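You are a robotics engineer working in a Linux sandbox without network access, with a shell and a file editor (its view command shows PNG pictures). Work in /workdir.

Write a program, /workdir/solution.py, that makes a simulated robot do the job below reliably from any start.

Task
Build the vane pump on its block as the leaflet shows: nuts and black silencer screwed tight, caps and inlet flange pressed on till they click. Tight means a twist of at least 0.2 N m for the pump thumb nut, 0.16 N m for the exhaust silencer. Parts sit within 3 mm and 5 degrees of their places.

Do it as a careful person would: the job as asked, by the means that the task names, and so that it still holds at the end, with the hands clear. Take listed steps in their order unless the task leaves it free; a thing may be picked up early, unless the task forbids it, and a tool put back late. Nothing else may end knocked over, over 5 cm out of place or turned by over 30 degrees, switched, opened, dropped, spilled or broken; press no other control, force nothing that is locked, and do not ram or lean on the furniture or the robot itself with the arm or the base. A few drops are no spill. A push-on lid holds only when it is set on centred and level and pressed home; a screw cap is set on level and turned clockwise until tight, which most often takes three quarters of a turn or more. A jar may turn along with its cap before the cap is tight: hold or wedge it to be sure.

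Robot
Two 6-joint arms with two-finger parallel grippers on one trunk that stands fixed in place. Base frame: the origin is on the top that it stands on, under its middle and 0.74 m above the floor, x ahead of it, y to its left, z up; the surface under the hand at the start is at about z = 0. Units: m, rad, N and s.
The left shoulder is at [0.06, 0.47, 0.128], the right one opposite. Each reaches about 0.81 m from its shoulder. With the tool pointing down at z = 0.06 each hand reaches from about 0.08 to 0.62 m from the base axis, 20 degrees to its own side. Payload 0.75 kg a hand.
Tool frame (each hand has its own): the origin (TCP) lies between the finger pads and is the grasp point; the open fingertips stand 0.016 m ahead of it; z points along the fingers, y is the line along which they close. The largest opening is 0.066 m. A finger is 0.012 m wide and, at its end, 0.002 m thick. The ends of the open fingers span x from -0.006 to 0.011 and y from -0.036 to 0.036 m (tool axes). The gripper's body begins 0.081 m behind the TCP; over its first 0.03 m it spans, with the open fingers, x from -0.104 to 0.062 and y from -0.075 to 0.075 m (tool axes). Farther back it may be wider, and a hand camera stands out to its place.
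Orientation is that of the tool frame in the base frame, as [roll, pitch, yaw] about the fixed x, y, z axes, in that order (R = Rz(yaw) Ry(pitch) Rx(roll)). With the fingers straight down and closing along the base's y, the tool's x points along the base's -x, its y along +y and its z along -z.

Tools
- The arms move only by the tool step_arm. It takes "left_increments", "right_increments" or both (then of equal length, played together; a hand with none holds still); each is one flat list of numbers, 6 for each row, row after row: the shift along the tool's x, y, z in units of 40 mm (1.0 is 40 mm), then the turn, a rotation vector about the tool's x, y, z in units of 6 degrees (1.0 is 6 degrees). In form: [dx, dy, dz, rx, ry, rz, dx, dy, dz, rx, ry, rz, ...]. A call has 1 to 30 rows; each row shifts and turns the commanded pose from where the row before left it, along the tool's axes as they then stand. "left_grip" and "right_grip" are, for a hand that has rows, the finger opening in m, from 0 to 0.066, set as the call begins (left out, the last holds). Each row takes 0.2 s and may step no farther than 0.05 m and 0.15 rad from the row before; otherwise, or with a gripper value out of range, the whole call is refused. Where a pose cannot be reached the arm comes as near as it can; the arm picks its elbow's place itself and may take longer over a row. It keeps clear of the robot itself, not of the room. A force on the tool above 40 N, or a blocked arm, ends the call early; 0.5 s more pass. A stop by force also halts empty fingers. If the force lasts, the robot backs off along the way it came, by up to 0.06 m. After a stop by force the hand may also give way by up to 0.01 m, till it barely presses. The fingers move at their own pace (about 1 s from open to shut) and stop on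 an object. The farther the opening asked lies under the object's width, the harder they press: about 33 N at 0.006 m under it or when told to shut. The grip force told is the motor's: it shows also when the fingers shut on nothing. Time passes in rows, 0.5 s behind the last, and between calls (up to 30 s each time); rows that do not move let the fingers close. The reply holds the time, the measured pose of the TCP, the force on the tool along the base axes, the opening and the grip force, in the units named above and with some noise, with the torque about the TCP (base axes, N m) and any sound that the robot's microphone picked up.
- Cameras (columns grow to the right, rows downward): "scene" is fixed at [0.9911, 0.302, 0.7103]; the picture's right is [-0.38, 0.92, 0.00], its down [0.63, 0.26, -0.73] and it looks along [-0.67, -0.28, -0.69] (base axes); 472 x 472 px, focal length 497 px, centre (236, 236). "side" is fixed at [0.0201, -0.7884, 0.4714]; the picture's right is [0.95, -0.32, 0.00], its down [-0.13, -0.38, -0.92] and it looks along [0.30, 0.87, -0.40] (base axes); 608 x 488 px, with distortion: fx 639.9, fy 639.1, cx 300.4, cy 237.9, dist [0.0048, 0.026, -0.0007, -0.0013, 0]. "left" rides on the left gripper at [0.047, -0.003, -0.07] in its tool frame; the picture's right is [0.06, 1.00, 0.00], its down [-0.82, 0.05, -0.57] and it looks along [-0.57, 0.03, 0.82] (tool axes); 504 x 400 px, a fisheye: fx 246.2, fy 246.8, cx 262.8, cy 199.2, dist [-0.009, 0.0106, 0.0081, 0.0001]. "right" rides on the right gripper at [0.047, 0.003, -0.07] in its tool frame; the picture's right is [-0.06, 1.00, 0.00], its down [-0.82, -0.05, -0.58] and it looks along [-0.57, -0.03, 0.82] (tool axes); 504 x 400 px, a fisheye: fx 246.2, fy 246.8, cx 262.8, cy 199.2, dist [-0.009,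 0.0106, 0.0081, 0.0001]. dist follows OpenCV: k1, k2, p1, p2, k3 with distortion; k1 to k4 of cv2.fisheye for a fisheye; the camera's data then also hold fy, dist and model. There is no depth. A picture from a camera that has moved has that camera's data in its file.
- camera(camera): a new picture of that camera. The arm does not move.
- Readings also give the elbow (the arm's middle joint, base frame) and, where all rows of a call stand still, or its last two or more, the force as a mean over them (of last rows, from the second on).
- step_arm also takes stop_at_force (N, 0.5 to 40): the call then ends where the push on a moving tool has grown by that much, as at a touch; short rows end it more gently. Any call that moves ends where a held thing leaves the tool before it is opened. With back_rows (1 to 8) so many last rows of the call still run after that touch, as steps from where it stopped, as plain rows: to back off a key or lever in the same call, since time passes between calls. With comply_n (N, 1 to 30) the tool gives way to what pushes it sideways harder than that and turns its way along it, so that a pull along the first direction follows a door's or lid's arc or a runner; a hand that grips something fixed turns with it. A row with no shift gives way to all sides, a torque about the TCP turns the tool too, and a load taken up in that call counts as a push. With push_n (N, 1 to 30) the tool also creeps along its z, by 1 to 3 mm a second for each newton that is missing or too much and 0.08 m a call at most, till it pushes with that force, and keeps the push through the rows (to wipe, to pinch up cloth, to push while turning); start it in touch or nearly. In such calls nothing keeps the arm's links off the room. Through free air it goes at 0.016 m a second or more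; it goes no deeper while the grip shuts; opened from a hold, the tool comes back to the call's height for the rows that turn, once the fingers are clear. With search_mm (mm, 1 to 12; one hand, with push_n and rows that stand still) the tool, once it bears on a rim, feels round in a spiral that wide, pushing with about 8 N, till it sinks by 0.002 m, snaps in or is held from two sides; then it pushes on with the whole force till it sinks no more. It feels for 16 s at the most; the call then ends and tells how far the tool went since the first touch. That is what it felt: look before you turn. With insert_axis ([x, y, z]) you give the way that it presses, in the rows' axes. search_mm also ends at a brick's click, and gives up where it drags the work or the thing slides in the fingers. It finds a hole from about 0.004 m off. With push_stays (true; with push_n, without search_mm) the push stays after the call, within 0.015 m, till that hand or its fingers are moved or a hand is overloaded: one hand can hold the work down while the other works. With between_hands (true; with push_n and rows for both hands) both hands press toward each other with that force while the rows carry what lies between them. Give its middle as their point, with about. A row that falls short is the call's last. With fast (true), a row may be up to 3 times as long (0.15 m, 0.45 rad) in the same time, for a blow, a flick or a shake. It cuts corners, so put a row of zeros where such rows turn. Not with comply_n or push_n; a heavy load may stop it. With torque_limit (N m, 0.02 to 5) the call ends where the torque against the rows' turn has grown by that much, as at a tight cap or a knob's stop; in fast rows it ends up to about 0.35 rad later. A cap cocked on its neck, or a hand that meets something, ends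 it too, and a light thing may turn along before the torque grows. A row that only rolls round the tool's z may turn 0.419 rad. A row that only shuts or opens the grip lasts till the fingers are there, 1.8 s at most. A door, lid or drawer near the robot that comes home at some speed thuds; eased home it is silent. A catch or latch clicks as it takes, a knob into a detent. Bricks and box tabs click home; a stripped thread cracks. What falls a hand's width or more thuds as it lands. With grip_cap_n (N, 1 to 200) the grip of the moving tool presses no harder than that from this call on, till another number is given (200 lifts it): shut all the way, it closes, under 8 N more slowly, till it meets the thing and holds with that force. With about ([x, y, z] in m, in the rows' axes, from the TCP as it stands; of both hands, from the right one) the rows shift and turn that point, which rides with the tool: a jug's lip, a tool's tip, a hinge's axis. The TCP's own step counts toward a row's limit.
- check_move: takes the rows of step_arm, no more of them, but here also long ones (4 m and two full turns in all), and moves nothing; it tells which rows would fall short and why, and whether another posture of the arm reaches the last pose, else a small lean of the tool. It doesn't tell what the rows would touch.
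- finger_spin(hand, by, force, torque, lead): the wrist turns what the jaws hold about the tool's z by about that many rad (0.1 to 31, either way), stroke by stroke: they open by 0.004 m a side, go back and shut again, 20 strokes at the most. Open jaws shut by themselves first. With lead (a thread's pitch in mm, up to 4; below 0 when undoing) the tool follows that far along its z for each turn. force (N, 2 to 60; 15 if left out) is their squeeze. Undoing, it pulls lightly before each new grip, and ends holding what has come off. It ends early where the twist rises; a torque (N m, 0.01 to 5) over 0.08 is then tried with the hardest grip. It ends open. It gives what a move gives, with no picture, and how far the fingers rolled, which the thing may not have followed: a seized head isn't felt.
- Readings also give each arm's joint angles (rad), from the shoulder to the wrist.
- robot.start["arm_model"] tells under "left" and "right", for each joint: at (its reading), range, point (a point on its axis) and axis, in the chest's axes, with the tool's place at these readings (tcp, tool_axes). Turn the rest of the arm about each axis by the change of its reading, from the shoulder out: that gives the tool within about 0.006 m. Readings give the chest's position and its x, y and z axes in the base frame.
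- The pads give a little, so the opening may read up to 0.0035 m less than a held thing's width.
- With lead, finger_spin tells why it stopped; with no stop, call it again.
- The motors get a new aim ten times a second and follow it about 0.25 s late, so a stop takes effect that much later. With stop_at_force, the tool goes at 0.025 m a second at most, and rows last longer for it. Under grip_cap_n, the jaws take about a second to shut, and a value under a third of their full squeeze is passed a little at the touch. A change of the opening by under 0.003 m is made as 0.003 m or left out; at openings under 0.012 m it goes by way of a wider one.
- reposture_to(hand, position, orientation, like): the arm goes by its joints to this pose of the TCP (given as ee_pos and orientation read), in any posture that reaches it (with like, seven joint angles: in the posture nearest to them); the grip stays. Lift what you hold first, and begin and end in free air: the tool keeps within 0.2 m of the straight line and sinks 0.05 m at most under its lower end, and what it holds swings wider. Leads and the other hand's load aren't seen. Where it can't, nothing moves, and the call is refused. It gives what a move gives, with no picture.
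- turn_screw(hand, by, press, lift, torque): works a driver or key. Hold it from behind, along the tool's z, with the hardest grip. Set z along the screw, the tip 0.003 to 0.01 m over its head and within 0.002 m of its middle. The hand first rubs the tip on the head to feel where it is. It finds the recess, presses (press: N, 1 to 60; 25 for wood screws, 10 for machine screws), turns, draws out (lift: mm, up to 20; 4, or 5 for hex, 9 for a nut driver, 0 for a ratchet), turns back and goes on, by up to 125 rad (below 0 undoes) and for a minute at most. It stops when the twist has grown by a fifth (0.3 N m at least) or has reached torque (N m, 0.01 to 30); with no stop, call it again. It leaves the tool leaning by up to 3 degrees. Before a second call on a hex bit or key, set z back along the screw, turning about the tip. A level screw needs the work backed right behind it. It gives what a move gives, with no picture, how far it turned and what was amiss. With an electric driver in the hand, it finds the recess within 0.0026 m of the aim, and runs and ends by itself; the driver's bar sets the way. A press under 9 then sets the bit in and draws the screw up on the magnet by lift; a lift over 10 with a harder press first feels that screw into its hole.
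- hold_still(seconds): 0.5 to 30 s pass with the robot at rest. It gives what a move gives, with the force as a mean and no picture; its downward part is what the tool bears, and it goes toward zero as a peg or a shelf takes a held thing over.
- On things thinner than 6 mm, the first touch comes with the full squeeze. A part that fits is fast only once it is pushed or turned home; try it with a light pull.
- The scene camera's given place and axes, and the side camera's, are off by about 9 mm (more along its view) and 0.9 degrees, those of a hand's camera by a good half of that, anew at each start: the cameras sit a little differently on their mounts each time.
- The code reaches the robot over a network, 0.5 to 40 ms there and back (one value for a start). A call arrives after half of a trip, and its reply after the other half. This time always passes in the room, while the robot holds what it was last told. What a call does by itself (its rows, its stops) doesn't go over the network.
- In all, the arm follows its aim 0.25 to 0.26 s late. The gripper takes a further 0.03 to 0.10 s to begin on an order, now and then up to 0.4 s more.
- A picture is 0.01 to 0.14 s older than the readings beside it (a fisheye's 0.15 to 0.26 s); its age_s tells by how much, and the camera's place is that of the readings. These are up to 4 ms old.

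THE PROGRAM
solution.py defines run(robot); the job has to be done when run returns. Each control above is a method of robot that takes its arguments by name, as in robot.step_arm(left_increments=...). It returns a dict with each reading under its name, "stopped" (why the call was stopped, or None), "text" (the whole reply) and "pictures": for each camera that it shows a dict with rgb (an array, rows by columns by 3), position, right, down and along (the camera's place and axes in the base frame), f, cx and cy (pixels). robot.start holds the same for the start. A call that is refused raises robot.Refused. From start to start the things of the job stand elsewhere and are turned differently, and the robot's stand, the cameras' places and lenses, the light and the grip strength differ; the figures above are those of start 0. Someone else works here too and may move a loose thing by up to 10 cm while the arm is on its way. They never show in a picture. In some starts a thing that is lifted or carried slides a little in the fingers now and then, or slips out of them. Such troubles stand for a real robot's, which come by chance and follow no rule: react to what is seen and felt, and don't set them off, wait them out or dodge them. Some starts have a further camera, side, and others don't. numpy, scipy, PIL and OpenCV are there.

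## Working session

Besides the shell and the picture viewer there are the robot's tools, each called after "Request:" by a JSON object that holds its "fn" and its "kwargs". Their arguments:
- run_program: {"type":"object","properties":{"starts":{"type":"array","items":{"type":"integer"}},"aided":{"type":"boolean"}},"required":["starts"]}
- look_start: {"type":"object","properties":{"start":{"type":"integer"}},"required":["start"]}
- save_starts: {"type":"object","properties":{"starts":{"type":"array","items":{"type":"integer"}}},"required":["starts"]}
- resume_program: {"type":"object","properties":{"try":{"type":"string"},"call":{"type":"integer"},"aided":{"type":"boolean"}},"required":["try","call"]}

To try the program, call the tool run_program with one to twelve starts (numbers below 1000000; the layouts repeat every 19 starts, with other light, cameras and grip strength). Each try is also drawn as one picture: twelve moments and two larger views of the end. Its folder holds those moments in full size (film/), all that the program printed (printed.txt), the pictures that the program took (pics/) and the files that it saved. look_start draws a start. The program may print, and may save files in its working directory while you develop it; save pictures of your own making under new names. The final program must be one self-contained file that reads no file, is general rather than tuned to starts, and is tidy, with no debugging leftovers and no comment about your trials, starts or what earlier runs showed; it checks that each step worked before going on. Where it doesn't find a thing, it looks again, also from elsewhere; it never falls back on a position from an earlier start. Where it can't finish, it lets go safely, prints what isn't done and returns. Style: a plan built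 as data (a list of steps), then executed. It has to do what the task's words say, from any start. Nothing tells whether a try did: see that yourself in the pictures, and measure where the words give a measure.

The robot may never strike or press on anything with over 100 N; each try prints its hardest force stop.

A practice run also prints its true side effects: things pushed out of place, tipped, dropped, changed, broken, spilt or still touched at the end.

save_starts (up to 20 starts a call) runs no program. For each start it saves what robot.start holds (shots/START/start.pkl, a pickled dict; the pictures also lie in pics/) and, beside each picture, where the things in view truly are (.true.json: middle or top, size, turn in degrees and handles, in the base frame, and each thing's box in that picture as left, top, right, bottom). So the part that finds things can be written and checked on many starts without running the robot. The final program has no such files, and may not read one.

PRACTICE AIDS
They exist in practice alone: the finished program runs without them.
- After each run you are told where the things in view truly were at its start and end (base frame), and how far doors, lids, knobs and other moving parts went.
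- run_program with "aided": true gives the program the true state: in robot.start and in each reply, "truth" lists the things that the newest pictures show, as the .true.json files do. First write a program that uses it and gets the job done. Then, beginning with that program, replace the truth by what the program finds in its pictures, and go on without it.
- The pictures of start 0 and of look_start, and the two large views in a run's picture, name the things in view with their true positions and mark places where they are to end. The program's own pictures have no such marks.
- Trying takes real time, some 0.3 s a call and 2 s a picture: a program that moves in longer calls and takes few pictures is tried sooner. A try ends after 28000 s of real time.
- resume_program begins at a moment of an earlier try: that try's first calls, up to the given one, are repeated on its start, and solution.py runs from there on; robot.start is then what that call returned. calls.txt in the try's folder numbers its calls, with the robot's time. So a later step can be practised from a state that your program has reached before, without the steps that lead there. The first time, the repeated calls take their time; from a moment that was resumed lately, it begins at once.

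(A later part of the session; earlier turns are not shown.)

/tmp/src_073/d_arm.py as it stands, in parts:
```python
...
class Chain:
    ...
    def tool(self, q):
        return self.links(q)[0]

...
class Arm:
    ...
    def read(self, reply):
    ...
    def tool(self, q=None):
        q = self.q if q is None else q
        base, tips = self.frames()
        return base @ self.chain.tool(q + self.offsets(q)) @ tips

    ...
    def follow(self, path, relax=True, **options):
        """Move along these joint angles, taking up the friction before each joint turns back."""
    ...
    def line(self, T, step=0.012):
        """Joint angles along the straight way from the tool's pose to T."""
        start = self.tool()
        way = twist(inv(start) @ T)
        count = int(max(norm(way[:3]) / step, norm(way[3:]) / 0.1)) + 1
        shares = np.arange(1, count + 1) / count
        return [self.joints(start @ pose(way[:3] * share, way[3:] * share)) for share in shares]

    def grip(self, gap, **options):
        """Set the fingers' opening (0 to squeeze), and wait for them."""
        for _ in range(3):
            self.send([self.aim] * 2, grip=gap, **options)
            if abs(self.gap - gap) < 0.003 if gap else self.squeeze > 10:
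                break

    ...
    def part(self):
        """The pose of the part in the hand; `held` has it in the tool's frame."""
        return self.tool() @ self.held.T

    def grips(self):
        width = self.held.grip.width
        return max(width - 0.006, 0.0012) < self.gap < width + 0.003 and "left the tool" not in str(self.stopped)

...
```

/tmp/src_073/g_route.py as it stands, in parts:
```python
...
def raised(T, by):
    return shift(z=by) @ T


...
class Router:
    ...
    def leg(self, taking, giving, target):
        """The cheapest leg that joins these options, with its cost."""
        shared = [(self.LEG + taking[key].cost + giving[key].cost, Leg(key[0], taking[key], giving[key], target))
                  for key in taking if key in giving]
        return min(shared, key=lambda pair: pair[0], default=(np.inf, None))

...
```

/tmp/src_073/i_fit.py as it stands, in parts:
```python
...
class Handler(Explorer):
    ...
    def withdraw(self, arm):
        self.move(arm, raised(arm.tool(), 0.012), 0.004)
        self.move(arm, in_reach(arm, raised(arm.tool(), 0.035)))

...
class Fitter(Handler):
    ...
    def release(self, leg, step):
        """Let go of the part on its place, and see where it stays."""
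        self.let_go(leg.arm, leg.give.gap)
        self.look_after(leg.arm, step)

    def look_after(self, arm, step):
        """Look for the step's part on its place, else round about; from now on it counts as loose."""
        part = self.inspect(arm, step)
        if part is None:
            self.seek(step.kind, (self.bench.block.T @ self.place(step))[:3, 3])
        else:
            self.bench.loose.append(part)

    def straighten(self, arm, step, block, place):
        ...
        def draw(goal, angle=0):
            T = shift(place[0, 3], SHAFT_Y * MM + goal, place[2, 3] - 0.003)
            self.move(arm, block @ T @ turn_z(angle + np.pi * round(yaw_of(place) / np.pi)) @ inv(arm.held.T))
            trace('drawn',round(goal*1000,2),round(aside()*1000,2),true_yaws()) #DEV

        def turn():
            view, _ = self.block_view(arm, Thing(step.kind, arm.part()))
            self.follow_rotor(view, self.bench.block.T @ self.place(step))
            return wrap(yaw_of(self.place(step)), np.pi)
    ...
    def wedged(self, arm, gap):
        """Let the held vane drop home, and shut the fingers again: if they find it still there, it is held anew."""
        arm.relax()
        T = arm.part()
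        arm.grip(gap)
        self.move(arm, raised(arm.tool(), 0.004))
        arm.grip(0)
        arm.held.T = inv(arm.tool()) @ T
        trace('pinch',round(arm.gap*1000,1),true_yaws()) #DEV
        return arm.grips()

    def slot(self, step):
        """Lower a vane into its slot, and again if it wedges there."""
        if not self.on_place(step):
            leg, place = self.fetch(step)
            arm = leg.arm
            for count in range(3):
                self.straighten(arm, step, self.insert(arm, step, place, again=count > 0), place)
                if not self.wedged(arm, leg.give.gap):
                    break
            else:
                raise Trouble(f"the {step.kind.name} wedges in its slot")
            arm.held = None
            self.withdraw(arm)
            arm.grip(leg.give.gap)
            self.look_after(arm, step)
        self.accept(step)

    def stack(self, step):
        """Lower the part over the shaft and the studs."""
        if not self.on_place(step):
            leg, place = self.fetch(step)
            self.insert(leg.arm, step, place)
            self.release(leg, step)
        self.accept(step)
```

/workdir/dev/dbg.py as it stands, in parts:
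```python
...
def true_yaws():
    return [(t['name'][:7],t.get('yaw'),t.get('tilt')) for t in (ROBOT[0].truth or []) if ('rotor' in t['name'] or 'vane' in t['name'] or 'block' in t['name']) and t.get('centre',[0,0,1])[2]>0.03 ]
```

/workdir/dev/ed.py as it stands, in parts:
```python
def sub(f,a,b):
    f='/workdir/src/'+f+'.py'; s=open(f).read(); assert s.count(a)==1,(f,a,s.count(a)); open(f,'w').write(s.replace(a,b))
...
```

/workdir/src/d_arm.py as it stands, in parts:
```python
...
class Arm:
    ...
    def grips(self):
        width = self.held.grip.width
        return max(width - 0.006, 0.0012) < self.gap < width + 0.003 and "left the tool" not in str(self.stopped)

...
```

```bash
cd /workdir; ls runs/074_start353 | head; grep -n -iE "stop|limit" runs/074_start353/calls.txt | cut -c1-260 | head -40; head -c 1500 runs/074_start353/calls.txt
```

```text
calls.txt
film
film.png
pics
printed.txt
solution.py
1 0.8 s reposture_to
2 1.5 s reposture_to
3 4.2 s step_arm
4 7.0 s step_arm
5 7.0 s camera
6 10.5 s step_arm
7 10.6 s camera
8 15.1 s step_arm
9 15.1 s camera
10 18.5 s step_arm
11 18.5 s camera
12 22.8 s step_arm
13 22.8 s camera
14 27.8 s step_arm
15 27.8 s camera
16 30.9 s step_arm
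17 31.0 s camera
18 37.5 s step_arm
19 38.5 s step_arm
20 38.5 s camera
21 42.8 s step_arm
22 42.8 s camera
23 49.4 s step_arm
24 50.3 s step_arm
25 50.3 s camera
26 52.5 s step_arm
27 52.5 s camera
28 56.0 s step_arm
29 56.1 s camera
30 60.6 s step_arm
31 60.6 s camera
32 64.0 s step_arm
33 64.0 s camera
34 68.3 s step_arm
35 68.3 s camera
36 73.3 s step_arm
37 73.3 s camera
38 76.5 s step_arm
39 76.5 s camera
40 83.0 s step_arm
41 84.0 s step_arm
42 84.0 s camera
43 88.3 s step_arm
44 88.3 s camera
45 94.9 s step_arm
46 95.9 s step_arm
47 95.9 s camera
48 127.1 s step_arm
49 133.6 s step_arm
50 134.7 s step_arm
51 134.8 s camera
52 140.1 s step_arm
53 140.1 s camera
54 144.3 s step_arm
55 144.3 s camera
56 150.9 s step_arm
57 151.6 s step_arm
58 151.6 s camera
59 157.6 s step_arm
60 157.6 s camera
61 162.3 s step_arm
62 162.4 s camera
63 168.9 s step_arm
64 170.2 s step_arm
65 176.8 s step_arm
66 182.1 s step_arm
67 182.1 s camera
68 188.5 s step_arm
69 188.5 s camera
70 194.5 s step_arm
71 194.5 s camera
72 219.7 s reposture_to
73 220.4 s reposture_to
74 227.7 s step_arm
75 227.7 s check_move
76 227.7 s check_move
77 234.3 s step_arm
78 235.4 s step_arm
79 235.4 s camera
80 238.8 s step_arm
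8
```

View /workdir/runs/074_start353/film.png

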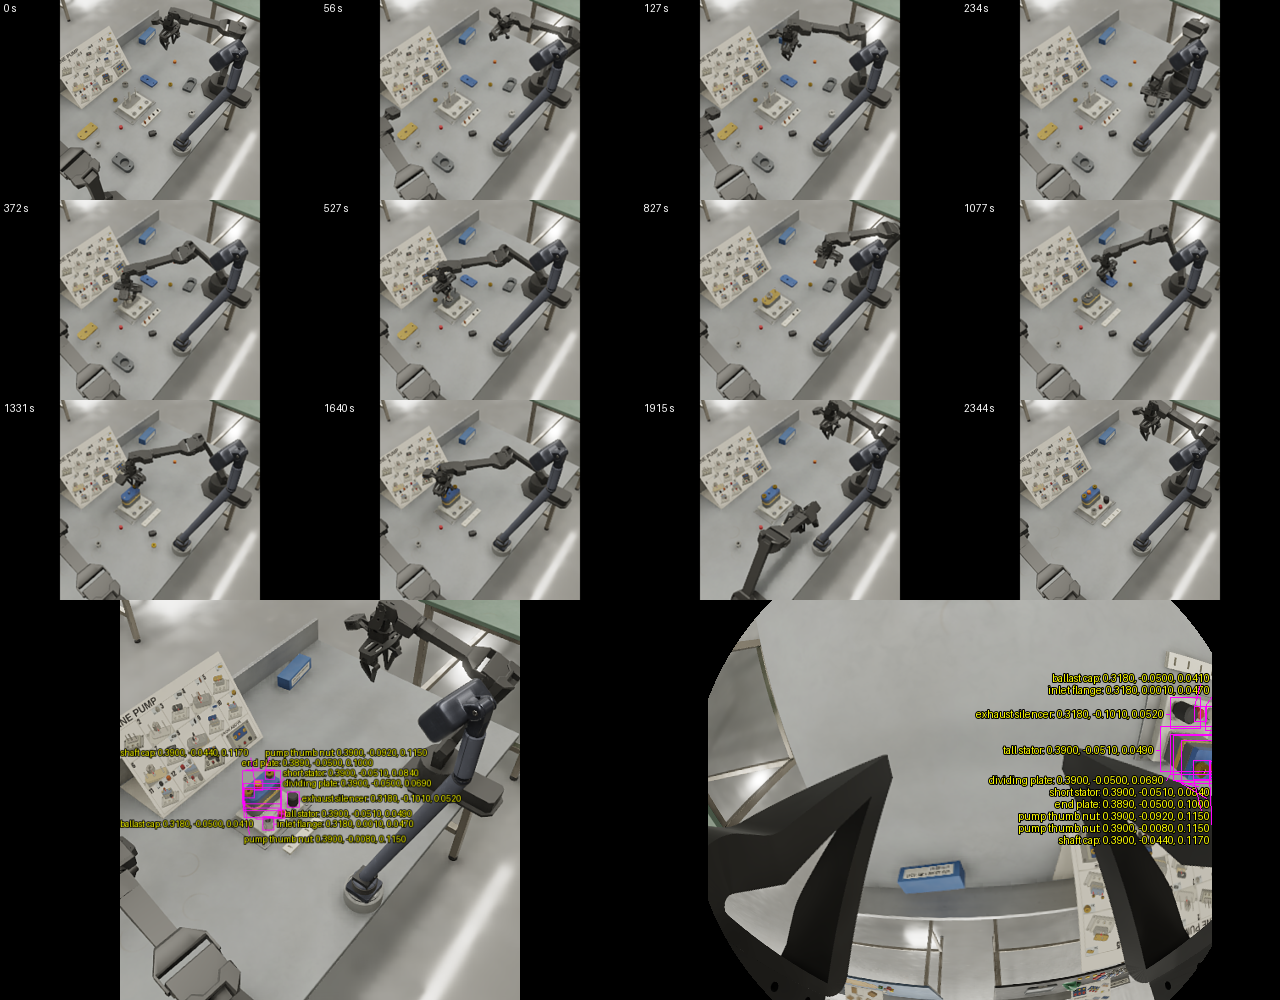

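```bash
cd /workdir; awk '$1>=150 && $1<=330' runs/074_start353/calls.txt | awk '{printf "%s:%s:%s  ", $1,$2,substr($4,1,5)} END{print ""}'; ls runs/074_start353/pics | grep png | sort -n | awk '{printf "%s ",$1}' | head -c 2500; echo; cat runs/074_start353/pics/$(ls runs/074_start353/pics | grep json | sort -n | sed -n 60p); ls runs/074_start353/film
```

```text
150:378.9:step_  151:381.1:step_  152:381.1:camer  153:383.2:repos  154:383.9:repos  155:390.8:step_  156:392.2:step_  157:392.2:check  158:392.2:check  159:398.8:step_  160:400.7:step_  161:400.7:camer  162:403.2:step_  163:403.2:camer  164:405.7:step_  165:407.4:step_  166:409.2:step_  167:410.9:step_  168:412.6:step_  169:415.1:step_  170:415.1:camer  171:422.0:step_  172:427.4:step_  173:427.4:camer  174:429.8:step_  175:431.6:step_  176:431.6:camer  177:434.1:step_  178:435.8:step_  179:436.9:step_  180:437.7:step_  181:438.4:step_  182:439.7:step_  183:440.7:step_  184:441.6:step_  185:442.9:step_  186:443.9:step_  187:444.8:step_  188:445.7:step_  189:446.6:step_  190:447.8:step_  191:448.9:step_  192:449.9:step_  193:450.8:step_  194:450.8:camer  195:452.2:step_  196:453.3:step_  197:455.5:step_  198:457.6:step_  199:457.6:camer  200:459.2:repos  201:460.0:repos  202:474.2:step_  203:474.2:check  204:474.2:check  205:480.2:step_  206:480.2:camer  207:482.6:step_  208:482.6:camer  209:484.6:step_  210:486.3:step_  211:487.4:step_  212:490.2:step_  213:490.2:camer  214:494.8:step_  215:494.9:camer  216:498.0:step_  217:499.7:step_  218:501.4:step_  219:501.5:camer  220:502.8:step_  221:503.8:step_  222:505.0:step_  223:506.2:step_  224:507.1:step_  225:509.0:step_  226:510.0:step_  227:510.0:camer  228:511.9:step_  229:512.6:step_  230:513.7:step_  231:515.5:step_  232:516.6:step_  233:517.8:step_  234:518.5:repos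  235:520.4:step_  236:521.1:repos  237:522.3:step_  238:523.0:repos  239:526.7:step_  240:527.4:repos  241:528.6:step_  242:529.3:repos  243:531.8:step_  244:532.5:repos  245:533.7:step_  246:534.4:repos  247:536.9:step_  248:537.7:repos  249:538.9:step_  250:539.6:repos  251:541.6:step_  252:542.3:repos  253:543.5:step_  254:544.2:repos  255:547.5:step_  256:548.3:repos  257:549.6:step_  258:550.3:repos  259:551.5:step_  260:554.2:step_  261:554.2:camer  262:560.5:step_  263:560.6:camer  264:562.7:step_  265:563.4:repos  266:564.2:repos  267:564.9:repos  268:565.6:repos  269:566.2:check  270:566.3:check  271:571.8:step_  272:571.8:camer  273:574.2:step_  274:574.2:camer  275:576.2:step_  276:578.0:step_  277:579.1:step_  278:581.8:step_  279:581.9:camer  280:588.5:step_  281:595.0:step_  282:598.2:step_  283:598.2:camer  284:601.4:step_  285:603.1:step_  286:604.8:step_  287:604.9:camer  288:606.2:step_  289:606.9:step_  290:607.6:step_  291:608.6:step_  292:608.6:camer  293:610.9:step_  294:614.3:step_  295:616.0:step_  296:616.0:camer  297:618.0:step_  298:618.0:camer  299:619.7:step_  300:619.7:camer  301:620.1:camer  302:623.6:step_  303:625.4:step_  304:627.1:step_  305:627.1:camer  306:628.5:step_  307:629.4:step_  308:630.3:step_  309:631.0:step_  310:632.0:step_  311:633.1:step_  312:634.0:step_  313:634.1:camer  314:634.2:camer  315:636.2:step_  316:636.2:camer  317:638.4:step_  318:638.4:camer  319:640.3:step_  320:640.3:camer  321:642.2:step_  322:642.3:camer  323:644.2:step_  324:644.3:camer  325:646.2:step_  326:646.2:camer  327:648.3:step_  328:648.3:camer  329:650.2:step_  330:650.2:camer  
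000_left.png 000_right.png 000_scene.png 000_side.png 006_left.png 008_left.png 011_left.png 013_left.png 016_left.png 018_left.png 021_left.png 025_left.png 028_left.png 032_left.png 034_right.png 037_right.png 039_right.png 042_right.png 044_right.png 047_right.png 049_right.png 053_right.png 056_right.png 060_right.png 066_right.png 068_right.png 071_right.png 074_right.png 077_right.png 079_right.png 086_left.png 088_left.png 091_left.png 101_right.png 103_right.png 116_right.png 118_right.png 121_right.png 124_right.png 128_right.png 138_right.png 140_right.png 147_right.png 150_right.png 154_right.png 165_right.png 167_right.png 177_right.png 182_right.png 192_left.png 194_left.png 202_left.png 205_left.png 208_left.png 227_left.png 232_left.png 240_right.png 242_right.png 247_right.png 249_right.png 254_right.png 262_right.png 297_right.png 300_right.png 309_right.png 311_right.png 316_right.png 321_right.png 325_right.png 330_right.png 334_right.png 336_right.png 338_right.png 339_right.png 344_right.png 352_right.png 353_right.png 355_right.png 357_right.png 359_right.png 361_right.png 363_right.png 365_right.png 367_right.png 369_right.png 371_right.png 373_right.png 382_right.png 386_right.png 396_left.png 398_left.png 403_left.png 405_left.png 409_left.png 424_left.png 429_left.png 437_right.png 439_right.png 447_right.png 450_right.png 454_right.png 467_right.png 472_right.png 484_right.png 486_right.png 493_right.png 497_right.png 501_right.png 514_right.png 519_right.png 526_right.png 528_right.png 533_right.png 535_right.png 540_right.png 545_right.png 549_right.png 551_right.png 553_right.png 554_right.png 558_right.png 565_right.png 574_right.png 578_right.png 586_right.png 588_right.png 594_right.png 598_right.png 600_right.png 608_right.png 609_right.png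 611_right.png 613_right.png 615_right.png 617_right.png 619_right.png 621_right.png 623_right.png 625_right.png 627_right.png 635_right.png 642_right.png 644_right.png 650_right.png 653_right.png 657_right.png 667_right.png 672_right.png 681_left.png 683_left.png 688_left.png 691_left.png 703_right.png 705_right.png 710_right.png 714_right.png 717_right.png 721_right.png 724_right.png 729_right.png 731_right.png 733_right.png 735_right.png 758_right.png 780_right.png 803_right.png 828_right.png 849_right.png 874_right.png 882_right.png 888_right.png 890_right.png 897_right.png 899_right.png 903_right.png 910_right.png 913_right.png 920_right.png 922_right.png 924_right.png 927_right.png
{"position": [0.3654, -0.0504, 0.2296], "right": [0.1139, 0.9916, 0.0609], "down": [0.8191, -0.1284, 0.5591], "along": [0.5623, -0.0138, -0.8268], "f": 246.2, "cx": 262.8, "cy": 199.2, "fy": 246.8, "dist": [-0.009, 0.0106, 0.0081, 0.0001], "model": "fisheye", "age_s": 0.228}00_0s.png
01_56s.png
02_127s.png
03_234s.png
04_372s.png
05_527s.png
06_827s.png
07_1077s.png
08_1331s.png
09_1640s.png
10_1915s.png
11_2344s.png
```

```bash
cd /workdir; python3 - <<'EOF'
import cv2,numpy as np
ims=[cv2.resize(cv2.imread(f'runs/074_start353/pics/{n}_right.png')[60:360,100:420],None,fx=1.7,fy=1.7,interpolation=cv2.INTER_CUBIC) for n in (249,254,262,297,300,309)]
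cv2.imwrite('v/a.png',np.vstack([np.hstack(ims[:3]),np.hstack(ims[3:])]))
EOF
cat > solution.py <<'EOF'
import numpy as np
def run(robot):
    s=robot.start
    print(s['text'][:1500])
    for t in s.get('truth',[]):
        if any(k in t.get('name','') for k in ('tall','brown')): print(t)
    for c in ('right','scene','side'):
        try: r=robot.camera(camera=c)
        except Exception as e: print(e); continue
        for t in r.get('truth',[]):
            if any(k in t.get('name','') for k in ('tall','brown')): print(c,t)
EOF
```

```text
(no output)
```

View /workdir/v/a.png

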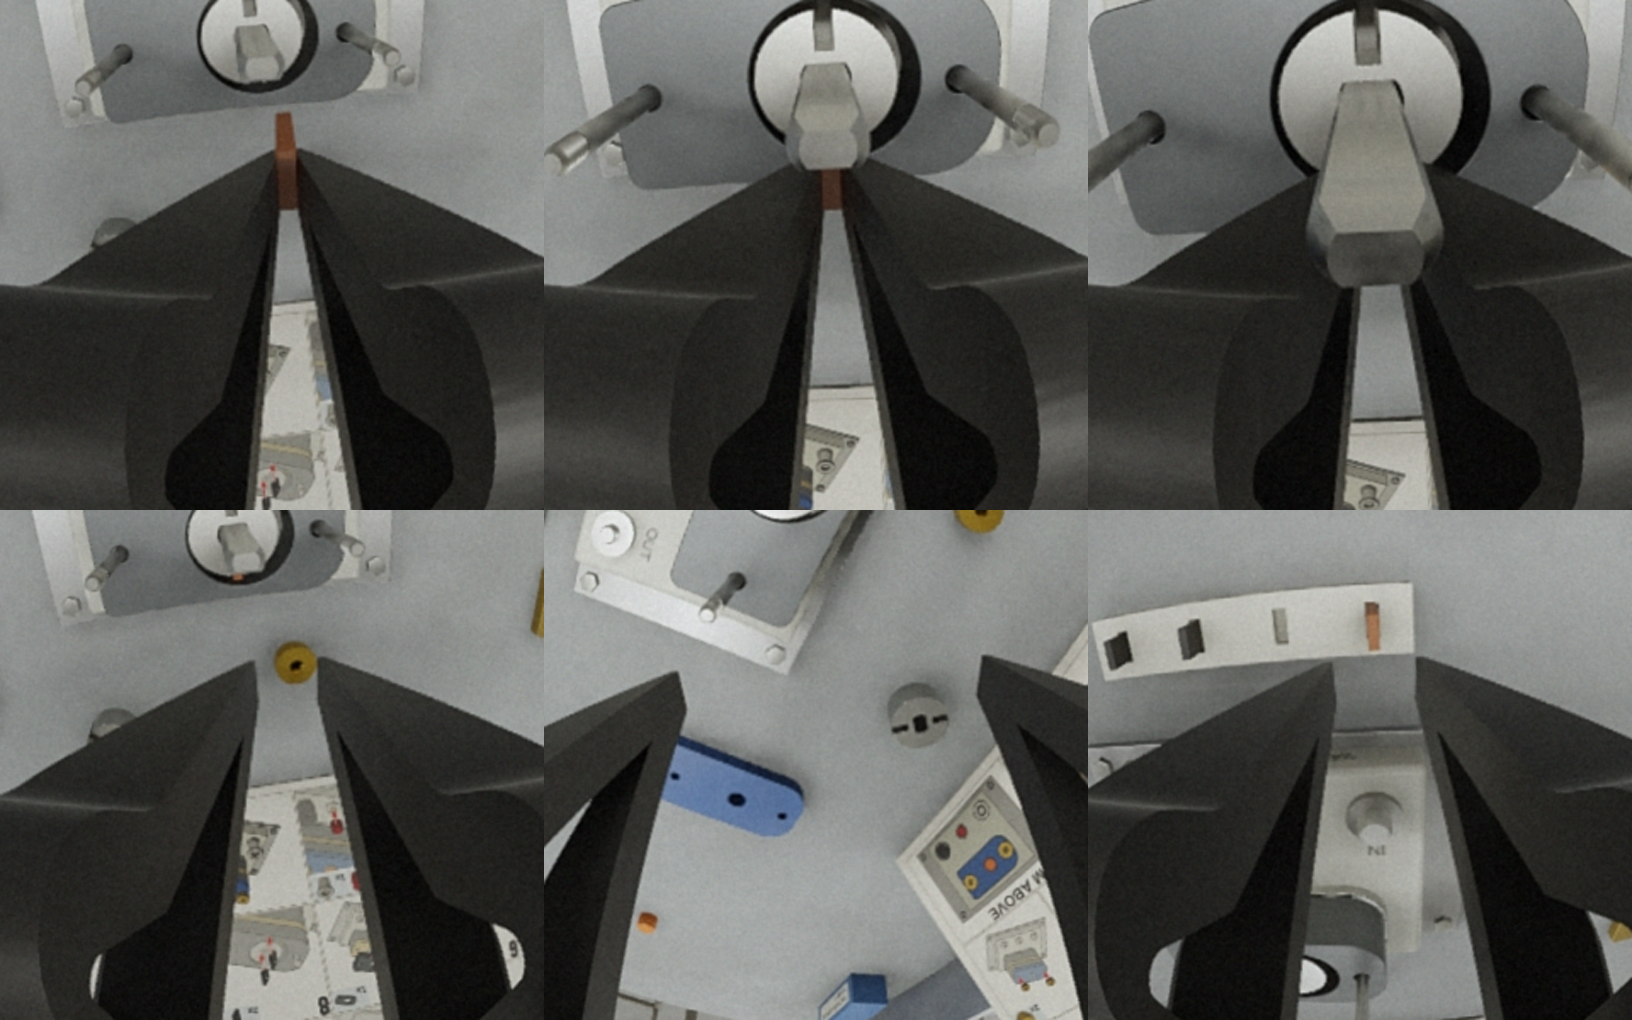

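Request:
{"fn": "resume_program", "kwargs": {"try": "074_start353", "call": 233, "aided": true}}

```text
start 353: the program ran to its end; ended at 518 s after 3 calls; force stops 1, the hardest at 40 N; side effects: none; picture: runs/075_start353/film.png
truly, at the start (base frame, m): tall rotor middle [0.077, -0.203, 0.015], turned 140.0 degrees; tall stator middle [0.169, 0.248, 0.015], turned 2.0 degrees; dividing plate middle [0.45, 0.233, 0.005], turned -90.0 degrees; short rotor middle [0.519, -0.137, 0.01], turned -47.0 degrees; short stator middle [0.211, -0.382, 0.01], turned 100.0 degrees; end plate middle [0.434, -0.253, 0.006], turned 180.0 degrees; brown vane middle [0.24, 0.004, 0.019], turned -90.0 degrees; brown vane middle [0.24, -0.032, 0.019], turned -90.0 degrees; black vane middle [0.24, -0.068, 0.014], turned -90.0 degrees; black vane middle [0.24, -0.104, 0.014], turned -90.0 degrees; pump thumb nut middle [0.304, -0.307, 0.009], turned 135.0 degrees; pump thumb nut middle [0.481, -0.013, 0.009], turned 138.0 degrees; shaft cap middle [0.407, -0.489, 0.009], turned 116.0 degrees; inlet flange middle [0.337, 0.254, 0.015], turned 114.0 degrees; ballast cap middle [0.326, 0.103, 0.009], turned -141.0 degrees; exhaust silencer middle [0.165, 0.03, 0.016], turned -124.0 degrees
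truly, at the end (base frame, m): tall rotor middle [0.39, -0.044, 0.049], turned 90.0 degrees; tall stator middle [0.39, -0.051, 0.049], turned -90.0 degrees; dividing plate middle [0.45, 0.233, 0.005], turned -90.0 degrees; short rotor middle [0.519, -0.137, 0.01], turned -47.0 degrees; short stator middle [0.211, -0.382, 0.01], turned 100.0 degrees; end plate middle [0.434, -0.253, 0.006], turned 180.0 degrees; brown vane middle [0.24, 0.004, 0.019], turned -90.0 degrees; black vane middle [0.24, -0.068, 0.014], turned -90.0 degrees; black vane middle [0.24, -0.104, 0.014], turned -90.0 degrees; pump thumb nut middle [0.304, -0.307, 0.009], turned 135.0 degrees; pump thumb nut middle [0.481, -0.013, 0.009], turned 138.0 degrees; shaft cap middle [0.407, -0.489, 0.009], turned 116.0 degrees; inlet flange middle [0.337, 0.254, 0.015], turned 114.0 degrees; ballast cap middle [0.326, 0.103, 0.009], turned -141.0 degrees; exhaust silencer middle [0.165, 0.03, 0.016], turned -124.0 degrees; pump leaflet middle [0.684, -0.059, 0.133], turned -90.0 degrees
2.094, -3.84]
chest position: [0.0001, 0.0001, 0.128]
chest axes: [[1.0, 0.0, 0.0], [0.0, 1.0, 0.0], [0.0, 0.0, 1.0]]
stops so far: 1, the hardest at 40 N
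stopped in row 4 (right hand): the force on the tool passed its limit at 40 N (the readings are from after the stop); the commanded pose is now the measured one
{'name': 'tall rotor', 'centre': [0.39, -0.044, 0.049], 'size': [0.036, 0.036, 0.03], 'yaw': 90.0, 'tilt': 0, 'foot_top_z': [0.034, 0.064]}
{'name': 'tall stator', 'centre': [0.39, -0.051, 0.049], 'size': [0.108, 0.056, 0.03], 'yaw': -90.0, 'tilt': 0, 'foot_top_z': [0.034, 0.064]}
{'name': 'brown vane', 'centre': [0.24, 0.004, 0.019], 'size': [0.004, 0.013, 0.029], 'yaw': -90.0, 'tilt': 0, 'foot_top_z': [0.004, 0.033]}
{'name': 'brown vane', 'centre': [0.404, -0.044, 0.049], 'size': [0.004, 0.013, 0.029], 'yaw': -90.0, 'tilt': 0, 'foot_top_z': [0.034, 0.063]}
right {'name': 'tall rotor', 'centre': [0.39, -0.044, 0.049], 'size': [0.036, 0.036, 0.03], 'yaw': 90.0, 'tilt': 0, 'foot_top_z': [0.034, 0.064]}
right {'name': 'tall stator', 'centre': [0.39, -0.051, 0.049], 'size': [0.108, 0.056, 0.03], 'yaw': -90.0, 'tilt': 0, 'foot_top_z': [0.034, 0.064]}
right {'name': 'brown vane', 'centre': [0.24, 0.004, 0.019], 'size': [0.004, 0.013, 0.029], 'yaw': -90.0, 'tilt': 0, 'foot_top_z': [0.004, 0.033]}
right {'name': 'brown vane', 'centre': [0.404, -0.044, 0.049], 'size': [0.004, 0.013, 0.029], 'yaw': -90.0, 'tilt': 0, 'foot_top_z': [0.034, 0.063]}
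scene {'name': 'tall rotor', 'centre': [0.39, -0.044, 0.049], 'size': [0.036, 0.036, 0.03], 'yaw': 90.0, 'tilt': 0, 'foot_top_z': [0.034, 0.064]}
scene {'name': 'tall stator', 'centre': [0.39, -0.051, 0.049], 'size': [0.108, 0.056, 0.03], 'yaw': -90.0, 'tilt': 0, 'foot_top_z': [0.034, 0.064]}
scene {'name': 'brown vane', 'centre': [0.24, 0.004, 0.019], 'size': [0.004, 0.013, 0.029], 'yaw': -90.0, 'tilt': 0, 'foot_top_z': [0.004, 0.033]}
scene {'name': 'brown vane', 'centre': [0.404, -0.044, 0.049], 'size': [0.004, 0.013, 0.029], 'yaw': -90.0, 'tilt': 0, 'foot_top_z': [0.034, 0.063]}
side {'name': 'tall rotor', 'centre': [0.39, -0.044, 0.049], 'size': [0.036, 0.036, 0.03], 'yaw': 90.0, 'tilt': 0, 'foot_top_z': [0.034, 0.064]}
side {'name': 'tall stator', 'centre': [0.39, -0.051, 0.049], 'size': [0.108, 0.056, 0.03], 'yaw': -90.0, 'tilt': 0, 'foot_top_z': [0.034, 0.064]}
side {'name': 'brown vane', 'centre': [0.24, 0.004, 0.019], 'size': [0.004, 0.013, 0.029], 'yaw': -90.0, 'tilt': 0, 'foot_top_z': [0.004, 0.033]}
```

```bash
cd /workdir; head -c 1600 runs/075_start353/printed.txt; ls runs/075_start353/pics; python3 - <<'EOF'
import cv2,glob,numpy as np
fs=sorted(glob.glob('runs/075_start353/pics/*.png'))
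print(fs)
ims=[cv2.resize(cv2.imread(f),(700,600),interpolation=cv2.INTER_CUBIC) for f in fs[-3:]]
cv2.imwrite('v/a.png',np.hstack(ims))
EOF
```

```text
time_s: 517.8
left_ee_pos: [0.2963, 0.4501, 0.2999]
left_orientation: [3.133, -0.012, 3.115]
left_ft_force: [0.6, 0.5, -0.3]
left_torque: [-0.04, 0.01, -0.06]
left_finger_gap: 0.0656
left_finger_force: 0.0
left_joint angles: [0.091, -0.367, 0.0, 1.702, -0.009, 1.82, 0.061]
left_elbow: [0.0081, 0.475, 0.429]
right_ee_pos: [0.4104, -0.052, 0.0867]
right_orientation: [-3.096, -0.103, 3.077]
right_ft_force: [4.2, 6.2, 1.0]
right_torque: [-0.13, -0.18, 0.02]
right_finger_gap: 0.0017
right_finger_force: 33.0
right_joint angles: [0.853, 0.853, 0.0, 0.7, 0.054, 1.688, 0.918]
right_elbow: [0.234, -0.2701, 0.28]
right joints allow a turn about the tool's z of: [2.094, -3.84]
chest position: [0.0001, 0.0001, 0.128]
chest axes: [[1.0, 0.0, 0.0], [0.0, 1.0, 0.0], [0.0, 0.0, 1.0]]
stops so far: 1, the hardest at 40 N
stopped in row 4 (right hand): the force on the tool passed its limit at 40 N (the readings are from after the stop); the commanded pose is now the measured one
{'name': 'tall rotor', 'centre': [0.39, -0.044, 0.049], 'size': [0.036, 0.036, 0.03], 'yaw': 90.0, 'tilt': 0, 'foot_top_z': [0.034, 0.064]}
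{'name': 'tall stator', 'centre': [0.39, -0.051, 0.049], 'size': [0.108, 0.056, 0.03], 'yaw': -90.0, 'tilt': 0, 'foot_top_z': [0.034, 0.064]}
{'name': 'brown vane', 'centre': [0.24, 0.004, 0.019], 'size': [0.004, 0.013, 0.029], 'yaw': -90.0, 'tilt': 0, 'foot_top_z': [0.004, 0.033]}
{'name': 'brown vane', 'centre': [0.404, -0.044, 0.049], 'size': [0.004, 0.013, 0.029], 'yaw': -90.0, 'tilt': 0, 'foot_top_z': [0.034, 0.063]}
right {'name': 'tall rotor', 'centre': [0.39, -0.044, 0.04270_right.json
270_right.png
271_scene.json
271_scene.png
272_side.json
272_side.png
['runs/075_start353/pics/270_right.png', 'runs/075_start353/pics/271_scene.png', 'runs/075_start353/pics/272_side.png']
```

View /workdir/v/a.png

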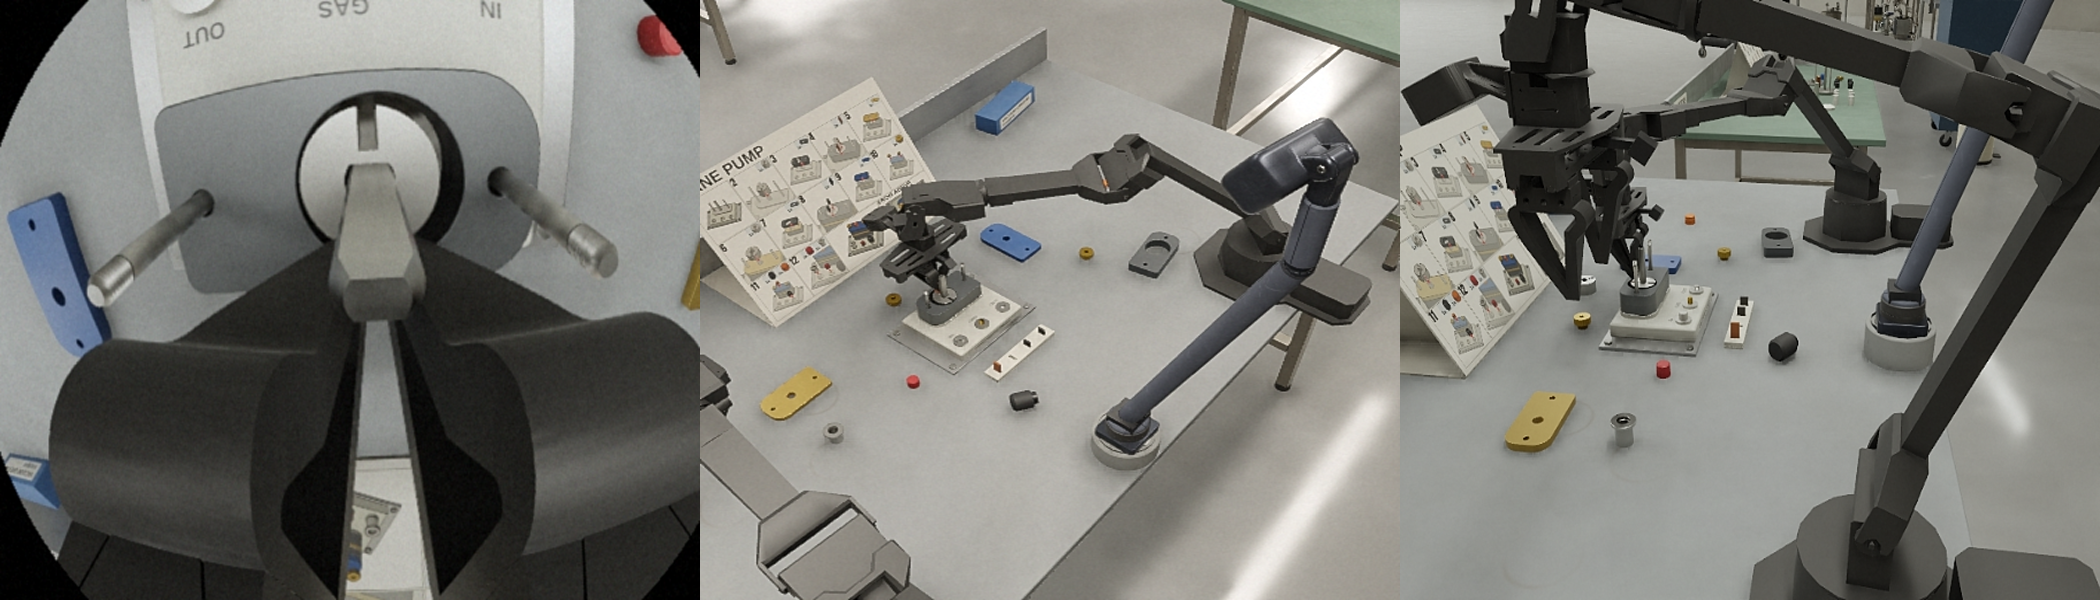

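```bash
cd /workdir; grep -h "pinch" runs/0{5,6,7}*/trace.txt | awk '{print $3}' | sort -n | uniq -c; grep -H "pinch [1-9]" runs/0{5,6,7}*/trace.txt | cut -c1-220; grep -h "] held" runs/07*/trace.txt | awk '$3<6{print $3}' | sort -n | uniq -c; grep -n -iE "vane" src/c_parts.py; grep -n "def vane" -A16 src/c_parts.py; grep -n "SHAFT" src/c_parts.py
```

```text
    125 0.0
     40 2.7
     60 2.8
    176 2.9
      4 3.0
81:def vane(name, height, held_at, tint):
115:BROWN_VANE, BLACK_VANE = vane("brown vane", 29, 26.5, BROWN), vane("black vane", 19, 17.5, BLACK)
128:RACKED = [(BROWN_VANE, 54), (BROWN_VANE, 18), (BLACK_VANE, -18), (BLACK_VANE, -54)]
81:def vane(name, height, held_at, tint):
82-    outline = rounded(6.5, 2, step=1)
83-    ends = [Wire((x, -1.5, z), (x, 1.5, z), 4, weight=3) for x in (6.5, -6.5) for z in (0, height)]
84-    edges = [Prism(outline, 0, height, weight=0.3), *ends]
85-    grips = [Grip(4, held_at, aside=1.5, edges=edges), Grip(13, 0.58 * height, (90,))]
86-    spares = [Grip(13, 3, (90,)), Grip(13, height - 3, (90,)), *[Grip(4, z, edges=edges) for z in (3, height / 2)]]
87-    return Kind(name, [Prism(outline, 0, height)], np.pi, tint, FALLEN, grips, spares)
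88-
89-
90-def cap(name, radius, height, bore, tint):
91-    hole = Prism(circle(bore), 0, 9, "bh")
92-    chamfered = [Prism(circle(radius + 0.2), 0, height - 1.2), hole,
93-                 Prism(circle(radius - 1.25), height - 1.2, height + 0.9, "t")]
94-    grips = [Grip(2 * radius + 1.2, height - 7, edges=chamfered)]
95-    return Kind(name, [Prism(circle(radius), 0, height), hole], 0, tint, ANYHOW, grips)
96-
97-
5:PAD_X, PAD_TOP, STUD_TOP, SHAFT_TOP = 29.2, 34.0, 113.3, 119.3
6:STUD_Y, SHAFT_Y, BORE_Y = 42.0, 6.0, 9.5
16:    Prism(flatted(6, 4, (PAD_X, SHAFT_Y)), PAD_TOP, 116.5, "bs"),
17:    Prism(flatted(4.0, 2.7, (PAD_X, SHAFT_Y)), 116.5, SHAFT_TOP, "t"),
113:DIVIDING_PLATE = plate("dividing plate", 10, 7.5, 7, SHAFT_Y, BRASS)
114:END_PLATE = plate("end plate", 12, 8, 7, SHAFT_Y, BLUE)
121:SHAFT_CAP, BALLAST_CAP = cap("shaft cap", 10.4, 17, 6.5, ORANGE), cap("ballast cap", 9.4, 18, 4, RED)
127:             SHAFT_CAP, BALLAST_CAP]
```

```bash
cd /workdir; cat src/g_route.py | grep -v "#DEV"
```

```text
# ---------------------------------------------------------------- choosing grips and ways

CRUISE = 0.19
STEEPEST = 58
PAD = shift(0.0033, 0, 0.011)
Grasp = namedtuple("Grasp", "cost tool grip gap")
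Leg = namedtuple("Leg", "arm take give target")


def lean(yaw, pitch=0):
    """The tool pointing down, turned by yaw and then tipped towards its camera (degrees)."""
    return turn_z(yaw * DEG) @ turn_y(-pitch * DEG) @ DOWN


def slant(tool):
    return np.arccos(np.clip(-tool[2, 2], -1, 1))


def raised(T, by):
    return shift(z=by) @ T


def backed(tool, by):
    """The tool drawn up and back, but not along the line on which its fingers close."""
    return shift(*by * unit((0, 0, 1) - tool[2, 1] * tool[:3, 1])) @ tool


def at_height(T, z):
    return raised(T, z - T[2, 3])


def swung(T, axis, angle):
    """A pose turned about the upright through a point."""
    return shift(*axis[:2]) @ turn_z(angle) @ shift(*-axis[:2]) @ T


def tips(tool):
    return apply(tool, FINGER_CORNERS[0][:4] * MM)


def tips_on(point, tool):
    """The tool, turned as it is, with the middle between its fingertips on a point."""
    return shift(*point - apply(tool, (PAD[0, 3], 0, 0.016))) @ tool


@lru_cache(None)
def holds(kind, grip):
    """The poses of the tool in a part's frame for this grip. In each, the fingertips
    stay off the table however the part may lie."""
    found = []
    upwards = [np.array([0, 0, 1.0])] + [rest[2, :3] * (s, s, 1) for rest in kind.rests for s in (1, -1)]
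    pitches = [0] if grip.endwise and not kind.period else np.r_[-4, 4, np.arange(-180, 180, 7.5)]
    pitches = [pitch for pitch in pitches if abs(pitch) < 35 or not grip.hooked]
    for yaw, pitch, roll in product(grip.sides, pitches, (90, -90) if grip.endwise else (0,)):
        G = shift(*grip.middle) @ turn_x(roll * DEG) @ lean(yaw, pitch) @ inv(PAD) @ shift(-grip.aside)
        for up in upwards:
            if abs(up @ G[:3, 1]) < 0.1 and up @ G[:3, 2] < -np.cos(STEEPEST * DEG):
                heights = kind.solid.points @ up
                floor = heights.min() + min(2.5 * MM, np.ptp(heights) / 3)
                G = shift(*up * max(floor - (tips(G) @ up).min(), 0)) @ G
        if grip.hooked or hand(round(grip.width / MM) + 3).apart(kind.solid, inv(G)) > 0:
            found.append(G)
    return found


def strain(arm, tool):
    """What a pose costs for slant, stretch and nearness to the joints' ends (inf if out of reach)."""
    q = arm.joints(tool)
    if (q < LOWEST).any() or (q > HIGHEST).any():
        return np.inf
    return (0.3 * (slant(tool) / (35 * DEG)) ** 2 + 3 * max(1 - q[2], 0) ** 2 + 0.1 * q[3] ** 2
            + 0.01 * q[5] ** 2 + 2 * max(abs(q[5]) - 2.5, 0) ** 2 + 3 * max(q[4] - 1.9, 0, 0.5 - q[4]) ** 2)


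def in_reach(arm, tool):
    """The pose, tipped outward as little as is needed to reach it with a bent elbow."""
    outward = unit((tool[:3, 3] - arm.chain.shoulder) * [1, 1, 0])
    for angle in np.arange(0, 45, 2.5) * DEG:
        tipped = pose(tool[:3, 3], np.cross(outward, (0, 0, angle))) @ shift(*-tool[:3, 3]) @ tool
        if arm.joints(tipped)[2] > 0.7:
            return tipped
    return tool


def column(arm, T, top):
    """Joint angles straight up from T to the height of `top`."""
    heights = np.linspace(T[2, 3], top[2, 3], int(abs(top[2, 3] - T[2, 3]) / 0.03) + 2)[1:]
    return [arm.joints(in_reach(arm, at_height(T, z))) for z in heights if z > T[2, 3]]


class Router:
    """Chooses the arm, the grip and, where one grip won't do, stops on the table on a part's way."""
    LEG = 1.0

    def __init__(self, bench, arms):
        self.bench, self.arms = bench, arms
        self.barred = []

    def room(self, tool, gap, but=None, leeway=0):
        """The least gap between the hand and anything else, as if all but the table gave way by `leeway`."""
        solid = hand(round(gap / MM))
        return min(self.bench.room(solid, tool, but) + leeway, 2 * lowest(solid, tool))

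    def grasp(self, arm, grip, tool, but=None, leeway=0, plumb=0):
        """The cost of coming down to this pose, the last of the way `plumb`, and the opening to do it with."""
        back = backed(tool, 0.05)
        above = [backed(tool, 0.02), in_reach(arm, back), in_reach(arm, at_height(back, CRUISE))]
        best = Grasp(np.inf, tool, grip, 0)
        if not all(arm.reaches(T) for T in above) or not arm.reaches(raised(tool, max(plumb, 0.025))):
            return best
        worry = sum(weight for other, T, weight in self.barred
                    if other is arm and norm(twist(inv(T) @ tool) / ROW) < 1.5)
        shut = self.room(tool, grip.width, but, leeway)
        for extra, gap in zip((0, 0.15, 1.5), grip.openings) if shut > MM else ():
            if worry + extra + 0.15 > best.cost:
                break
            room = min(shut, self.room(tool, gap, but, leeway))
            if room > MM:
                room = min(room, *(self.room(T, gap, but, leeway) for T in above))
            if room > MM and worry + extra + (2.5 * MM / room) ** 2 < best.cost:
                best = Grasp(worry + extra + (2.5 * MM / room) ** 2, tool, grip, gap)
        return best

    def options(self, part, T, grips, steepest=STEEPEST, leeway=0, plumb=0):
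        """For each arm and hold, the best grasp of the part if it were at T."""
        kind, found = part.kind, {}
        spins = [turn_z(a) for a in np.arange(0, 6.28, kind.period or 15 * DEG)]
        for index, (grip, G) in enumerate((grip, G) for grip in grips for G in holds(kind, grip)):
            tools = [tool for tool in (T @ spin @ G for spin in spins)
                     if abs(tool[2, 1]) < (0.75 if kind.period or leeway else 0.15) and slant(tool) < steepest * DEG]
            for arm in self.arms:
                best = Grasp(8.0, None, grip, 0)
                costs = [strain(arm, tool) + 0.4 * (slant(tool) / (steepest * DEG)) ** 2 + 8 * tool[2, 1] ** 2
                         for tool in tools]
                for cost, tool in sorted(zip(costs, tools), key=lambda pair: pair[0]):
                    if cost + 0.05 > best.cost:
                        break
                    grasp = self.grasp(arm, grip, tool, part, leeway, plumb)
                    best = min(best, grasp._replace(cost=cost + grasp.cost), key=lambda grasp: grasp.cost)
                if best.tool is not None:
                    found[arm, index] = best
        return found

    def stops(self, part, rests):
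        """Poses for a part, in these rests, on free spots of the table that are handy for both arms."""
        kind, spots = part.kind, []
        probe = Solid([Prism(circle(kind.solid.radius / MM + 25, step=6), 0, 60)])
        grid = [(x, y) for x in np.arange(0.12, 0.5, 0.02) for y in np.arange(-0.4, 0.41, 0.02)]
        for spot in sorted(grid, key=lambda spot: np.hypot(spot[0] - SHOULDER[0], abs(spot[1]) + SHOULDER[1])):
            if (len(spots) < 8 and all(norm(np.subtract(spot, other)) > 0.09 for other in spots)
                    and self.bench.room(probe, shift(*spot), part) > 0):
                spots.append(spot)
        return [shift(*spot) @ turn_z(yaw) @ rest for spot in spots for rest in rests
                for yaw in np.arange(0, (kind.period or 0.1) if abs(rest[2, 2]) > 0.9 else 6.28, 45 * DEG)]

    def leg(self, taking, giving, target):
        """The cheapest leg that joins these options, with its cost."""
        shared = [(self.LEG + taking[key].cost + giving[key].cost, Leg(key[0], taking[key], giving[key], target))
                  for key in taking if key in giving]
        return min(shared, key=lambda pair: pair[0], default=(np.inf, None))

    def route(self, part, target, steepest, entry):
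        """The legs that take a part to the target, straight down from the entry's height and at a limited slant."""
        kind, start = part.kind, self.options(part, part.T, part.kind.grips)
        goal = self.options(part, target, kind.grips[:1], steepest, plumb=entry + 0.004 - target[2, 3])
        if not start or not goal:
            return None
        cost, last = self.leg(start, goal, target)
        best = (cost, [last] if last else None)
        if cost < 2 * self.LEG + 1:
            return best[1]
        rests = [rest for rest in kind.rests if rest[2, 2] > (0.9 if part.T[2, 2] > 0.9 else -0.9)]
        stops = [(T, self.options(part, T, kind.grips)) for T in self.stops(part, rests)]
        reached = [(0.0, [], start)]
        for _ in range(3):
            further = []
            for T, options in stops:
                ways = [(so_far, legs, *self.leg(taking, options, T)) for so_far, legs, taking in reached]
                so_far, legs, cost, leg = min(ways, key=lambda way: way[0] + way[2], default=(np.inf, 0, 0, 0))
                if so_far + cost + self.LEG < best[0]:
                    further.append((so_far + cost, legs + [leg], options))
                    rest, last = self.leg(options, goal, target)
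                    if so_far + cost + rest < best[0]:
                        best = (so_far + cost + rest, legs + [leg, last])
            reached = further
        return best[1]

    def lift(self, part, leeway=0):
        """The best way to just pick a part up, as a leg that ends anywhere."""
        options = self.options(part, part.T, [*part.kind.grips, *part.kind.spares], leeway=leeway)
        arm, index = min(options, key=lambda key: options[key].cost, default=(None, None))
        return arm and Leg(arm, options[arm, index], None, None)

    def hinders(self, other, part):
        """Whether the fingers could get at the part if this other one were gone."""
        self.bench.loose.remove(other)
        freed = self.options(part, part.T, part.kind.grips)
        self.bench.loose.append(other)
        return bool(freed)

    def unblock(self, part):
        """What to put elsewhere when a part has no route, and its leg: a neighbour that is in the way,
        else the part itself, if need be with the fingers brushing what is beside it."""
        neighbours = sorted(self.bench.loose, key=lambda other: norm(other.middle() - part.middle()))[1:4]
        hemmed_in = not self.options(part, part.T, part.kind.grips)
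        tries = [(other, 0) for other in neighbours if hemmed_in and self.hinders(other, part)]
        for thing, leeway in tries + [(part, 0), (part, 0.0015), (part, 0.003)]:
            leg = self.lift(thing, leeway)
            if leg:
                return thing, leg
        return part, None
```

```bash
cd /workdir; grep -h "] held" runs/*/trace.txt | awk '$3<6{print $3}' | sort -n | uniq -c; grep -H "pinch [1-9]" runs/*/trace.txt | cut -c1-200; cat dev/z12.py; grep -n "class Grip" -A16 src/*.py | cut -d- -f3-
```

```text
     16 2.6
    348 2.7
    227 2.8
    845 2.9
    225 3.0
     12 3.1
     25 3.2

def run(robot):
    robot=ROBOT[0]=Counting(robot)
    t=robot.start['time_s']
    import glob,re
    for RUN,N,K in CASES:
        tt=[float(l.split()[-1]) for l in open(f'/workdir/runs/{RUN}/trace.txt') if l.startswith(f'[{N}] =====')][0]
        if abs(tt-t)<1.5: break
    else: raise SystemExit('no case')
    F=restore(robot,RUN,N); step=PLAN[K]
    for a in F.arms: a.read(robot.start)
    trace('=====',K,step,t)
    F.carry_out(step); print(true_yaws())
CASES=[('065_start325',113,1)]
src/c_parts.py:38:class Grip:
    """Where the pads close on a part: on this width, this high up, with the hand at one of these yaws,
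    and this far `aside` of the point `at`. An `endwise` grip closes on the part's two ends, and
    a `hooked` one has a finger in the part's bore. The hand's camera goes by these `edges` of the
    held part, or else by those of its shape."""

    def __init__(self, width, height, sides=(0,), aside=0, at=(0, 0), endwise=False, hooked=False, edges=None):
        self.width, self.aside, self.middle = width * MM, aside * MM, np.r_[at, height] * MM
        self.sides, self.endwise, self.hooked, self.edges = sides, endwise, hooked, edges
        self.openings = [min(max(self.width + spare, 0.013), FULL_GAP) for spare in (0.013, 0.008, 0.005)]


class Kind:
    """A kind of thing; its frame lies in the middle of its foot. Of a part: `period` is the turn after
    which it looks the same (0 if round), `tint` the least and most of its redness, blueness and lightness
    against the table, `rests` the ways it can lie (turns about x and y in degrees, the likeliest first)
    and `leans` the ways it may lean on other things. It is built in with the first of its `grips`;
```

```bash
cd /workdir; python3 - <<'EOF'
exec(open('dev/ed.py').read())
sub('d_arm','max(width - 0.006, 0.0012)','max(width - 0.006, 0.002)')
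sub('i_fit','''if they find it still there, it is held anew."""''','''if they find it still there, it is held anew.
        What they find and can't lift with a light pull is the edge of the shaft."""''')
sub('i_fit','''true_yaws()) #DEV
        return arm.grips()
''','''true_yaws()) #DEV
        if arm.grips():
            arm.follow(arm.line(raised(arm.tool(), 0.012), 0.003), relax=False)
        return arm.grips() and arm.part()[2, 3] > T[2, 3] + 0.004
''')
sub('i_fit','''            arm.held = None
            self.withdraw(arm)
            arm.grip(leg.give.gap)
            self.look_after(arm, step)
''','''            self.release(leg, step)
''')
EOF
sed -n '/def wedged/,/def stack/p' src/i_fit.py; for s in 344 349 350; do echo $s; awk '{if($4=="reposture_to" && p=="step_arm"){n=$1; t=$2; f=1} else if(f){ if($4!="reposture_to") print "  stop before call",n,t; f=0}; p=$4}' runs/074_start$s/calls.txt; done
```

```text
    def wedged(self, arm, gap):
        """Let the held vane drop home, and shut the fingers again: if they find it still there, it is held anew.
        What they find and can't lift with a light pull is the edge of the shaft."""
        arm.relax()
        T = arm.part()
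        arm.grip(gap)
        self.move(arm, raised(arm.tool(), 0.004))
        arm.grip(0)
        arm.held.T = inv(arm.tool()) @ T
        trace('pinch',round(arm.gap*1000,1),true_yaws()) #DEV
        if arm.grips():
            arm.follow(arm.line(raised(arm.tool(), 0.012), 0.003), relax=False)
        return arm.grips() and arm.part()[2, 3] > T[2, 3] + 0.004

    def slot(self, step):
        """Lower a vane into its slot, and again if it wedges there."""
        if not self.on_place(step):
            leg, place = self.fetch(step)
            arm = leg.arm
            for count in range(3):
                self.straighten(arm, step, self.insert(arm, step, place, again=count > 0), place)
                if not self.wedged(arm, leg.give.gap):
                    break
            else:
                raise Trouble(f"the {step.kind.name} wedges in its slot")
            self.release(leg, step)
        self.accept(step)

    def stack(self, step):
344
  stop before call 1076 2047.5
349
  stop before call 937 1725.1
350
  stop before call 1033 1922.2
```

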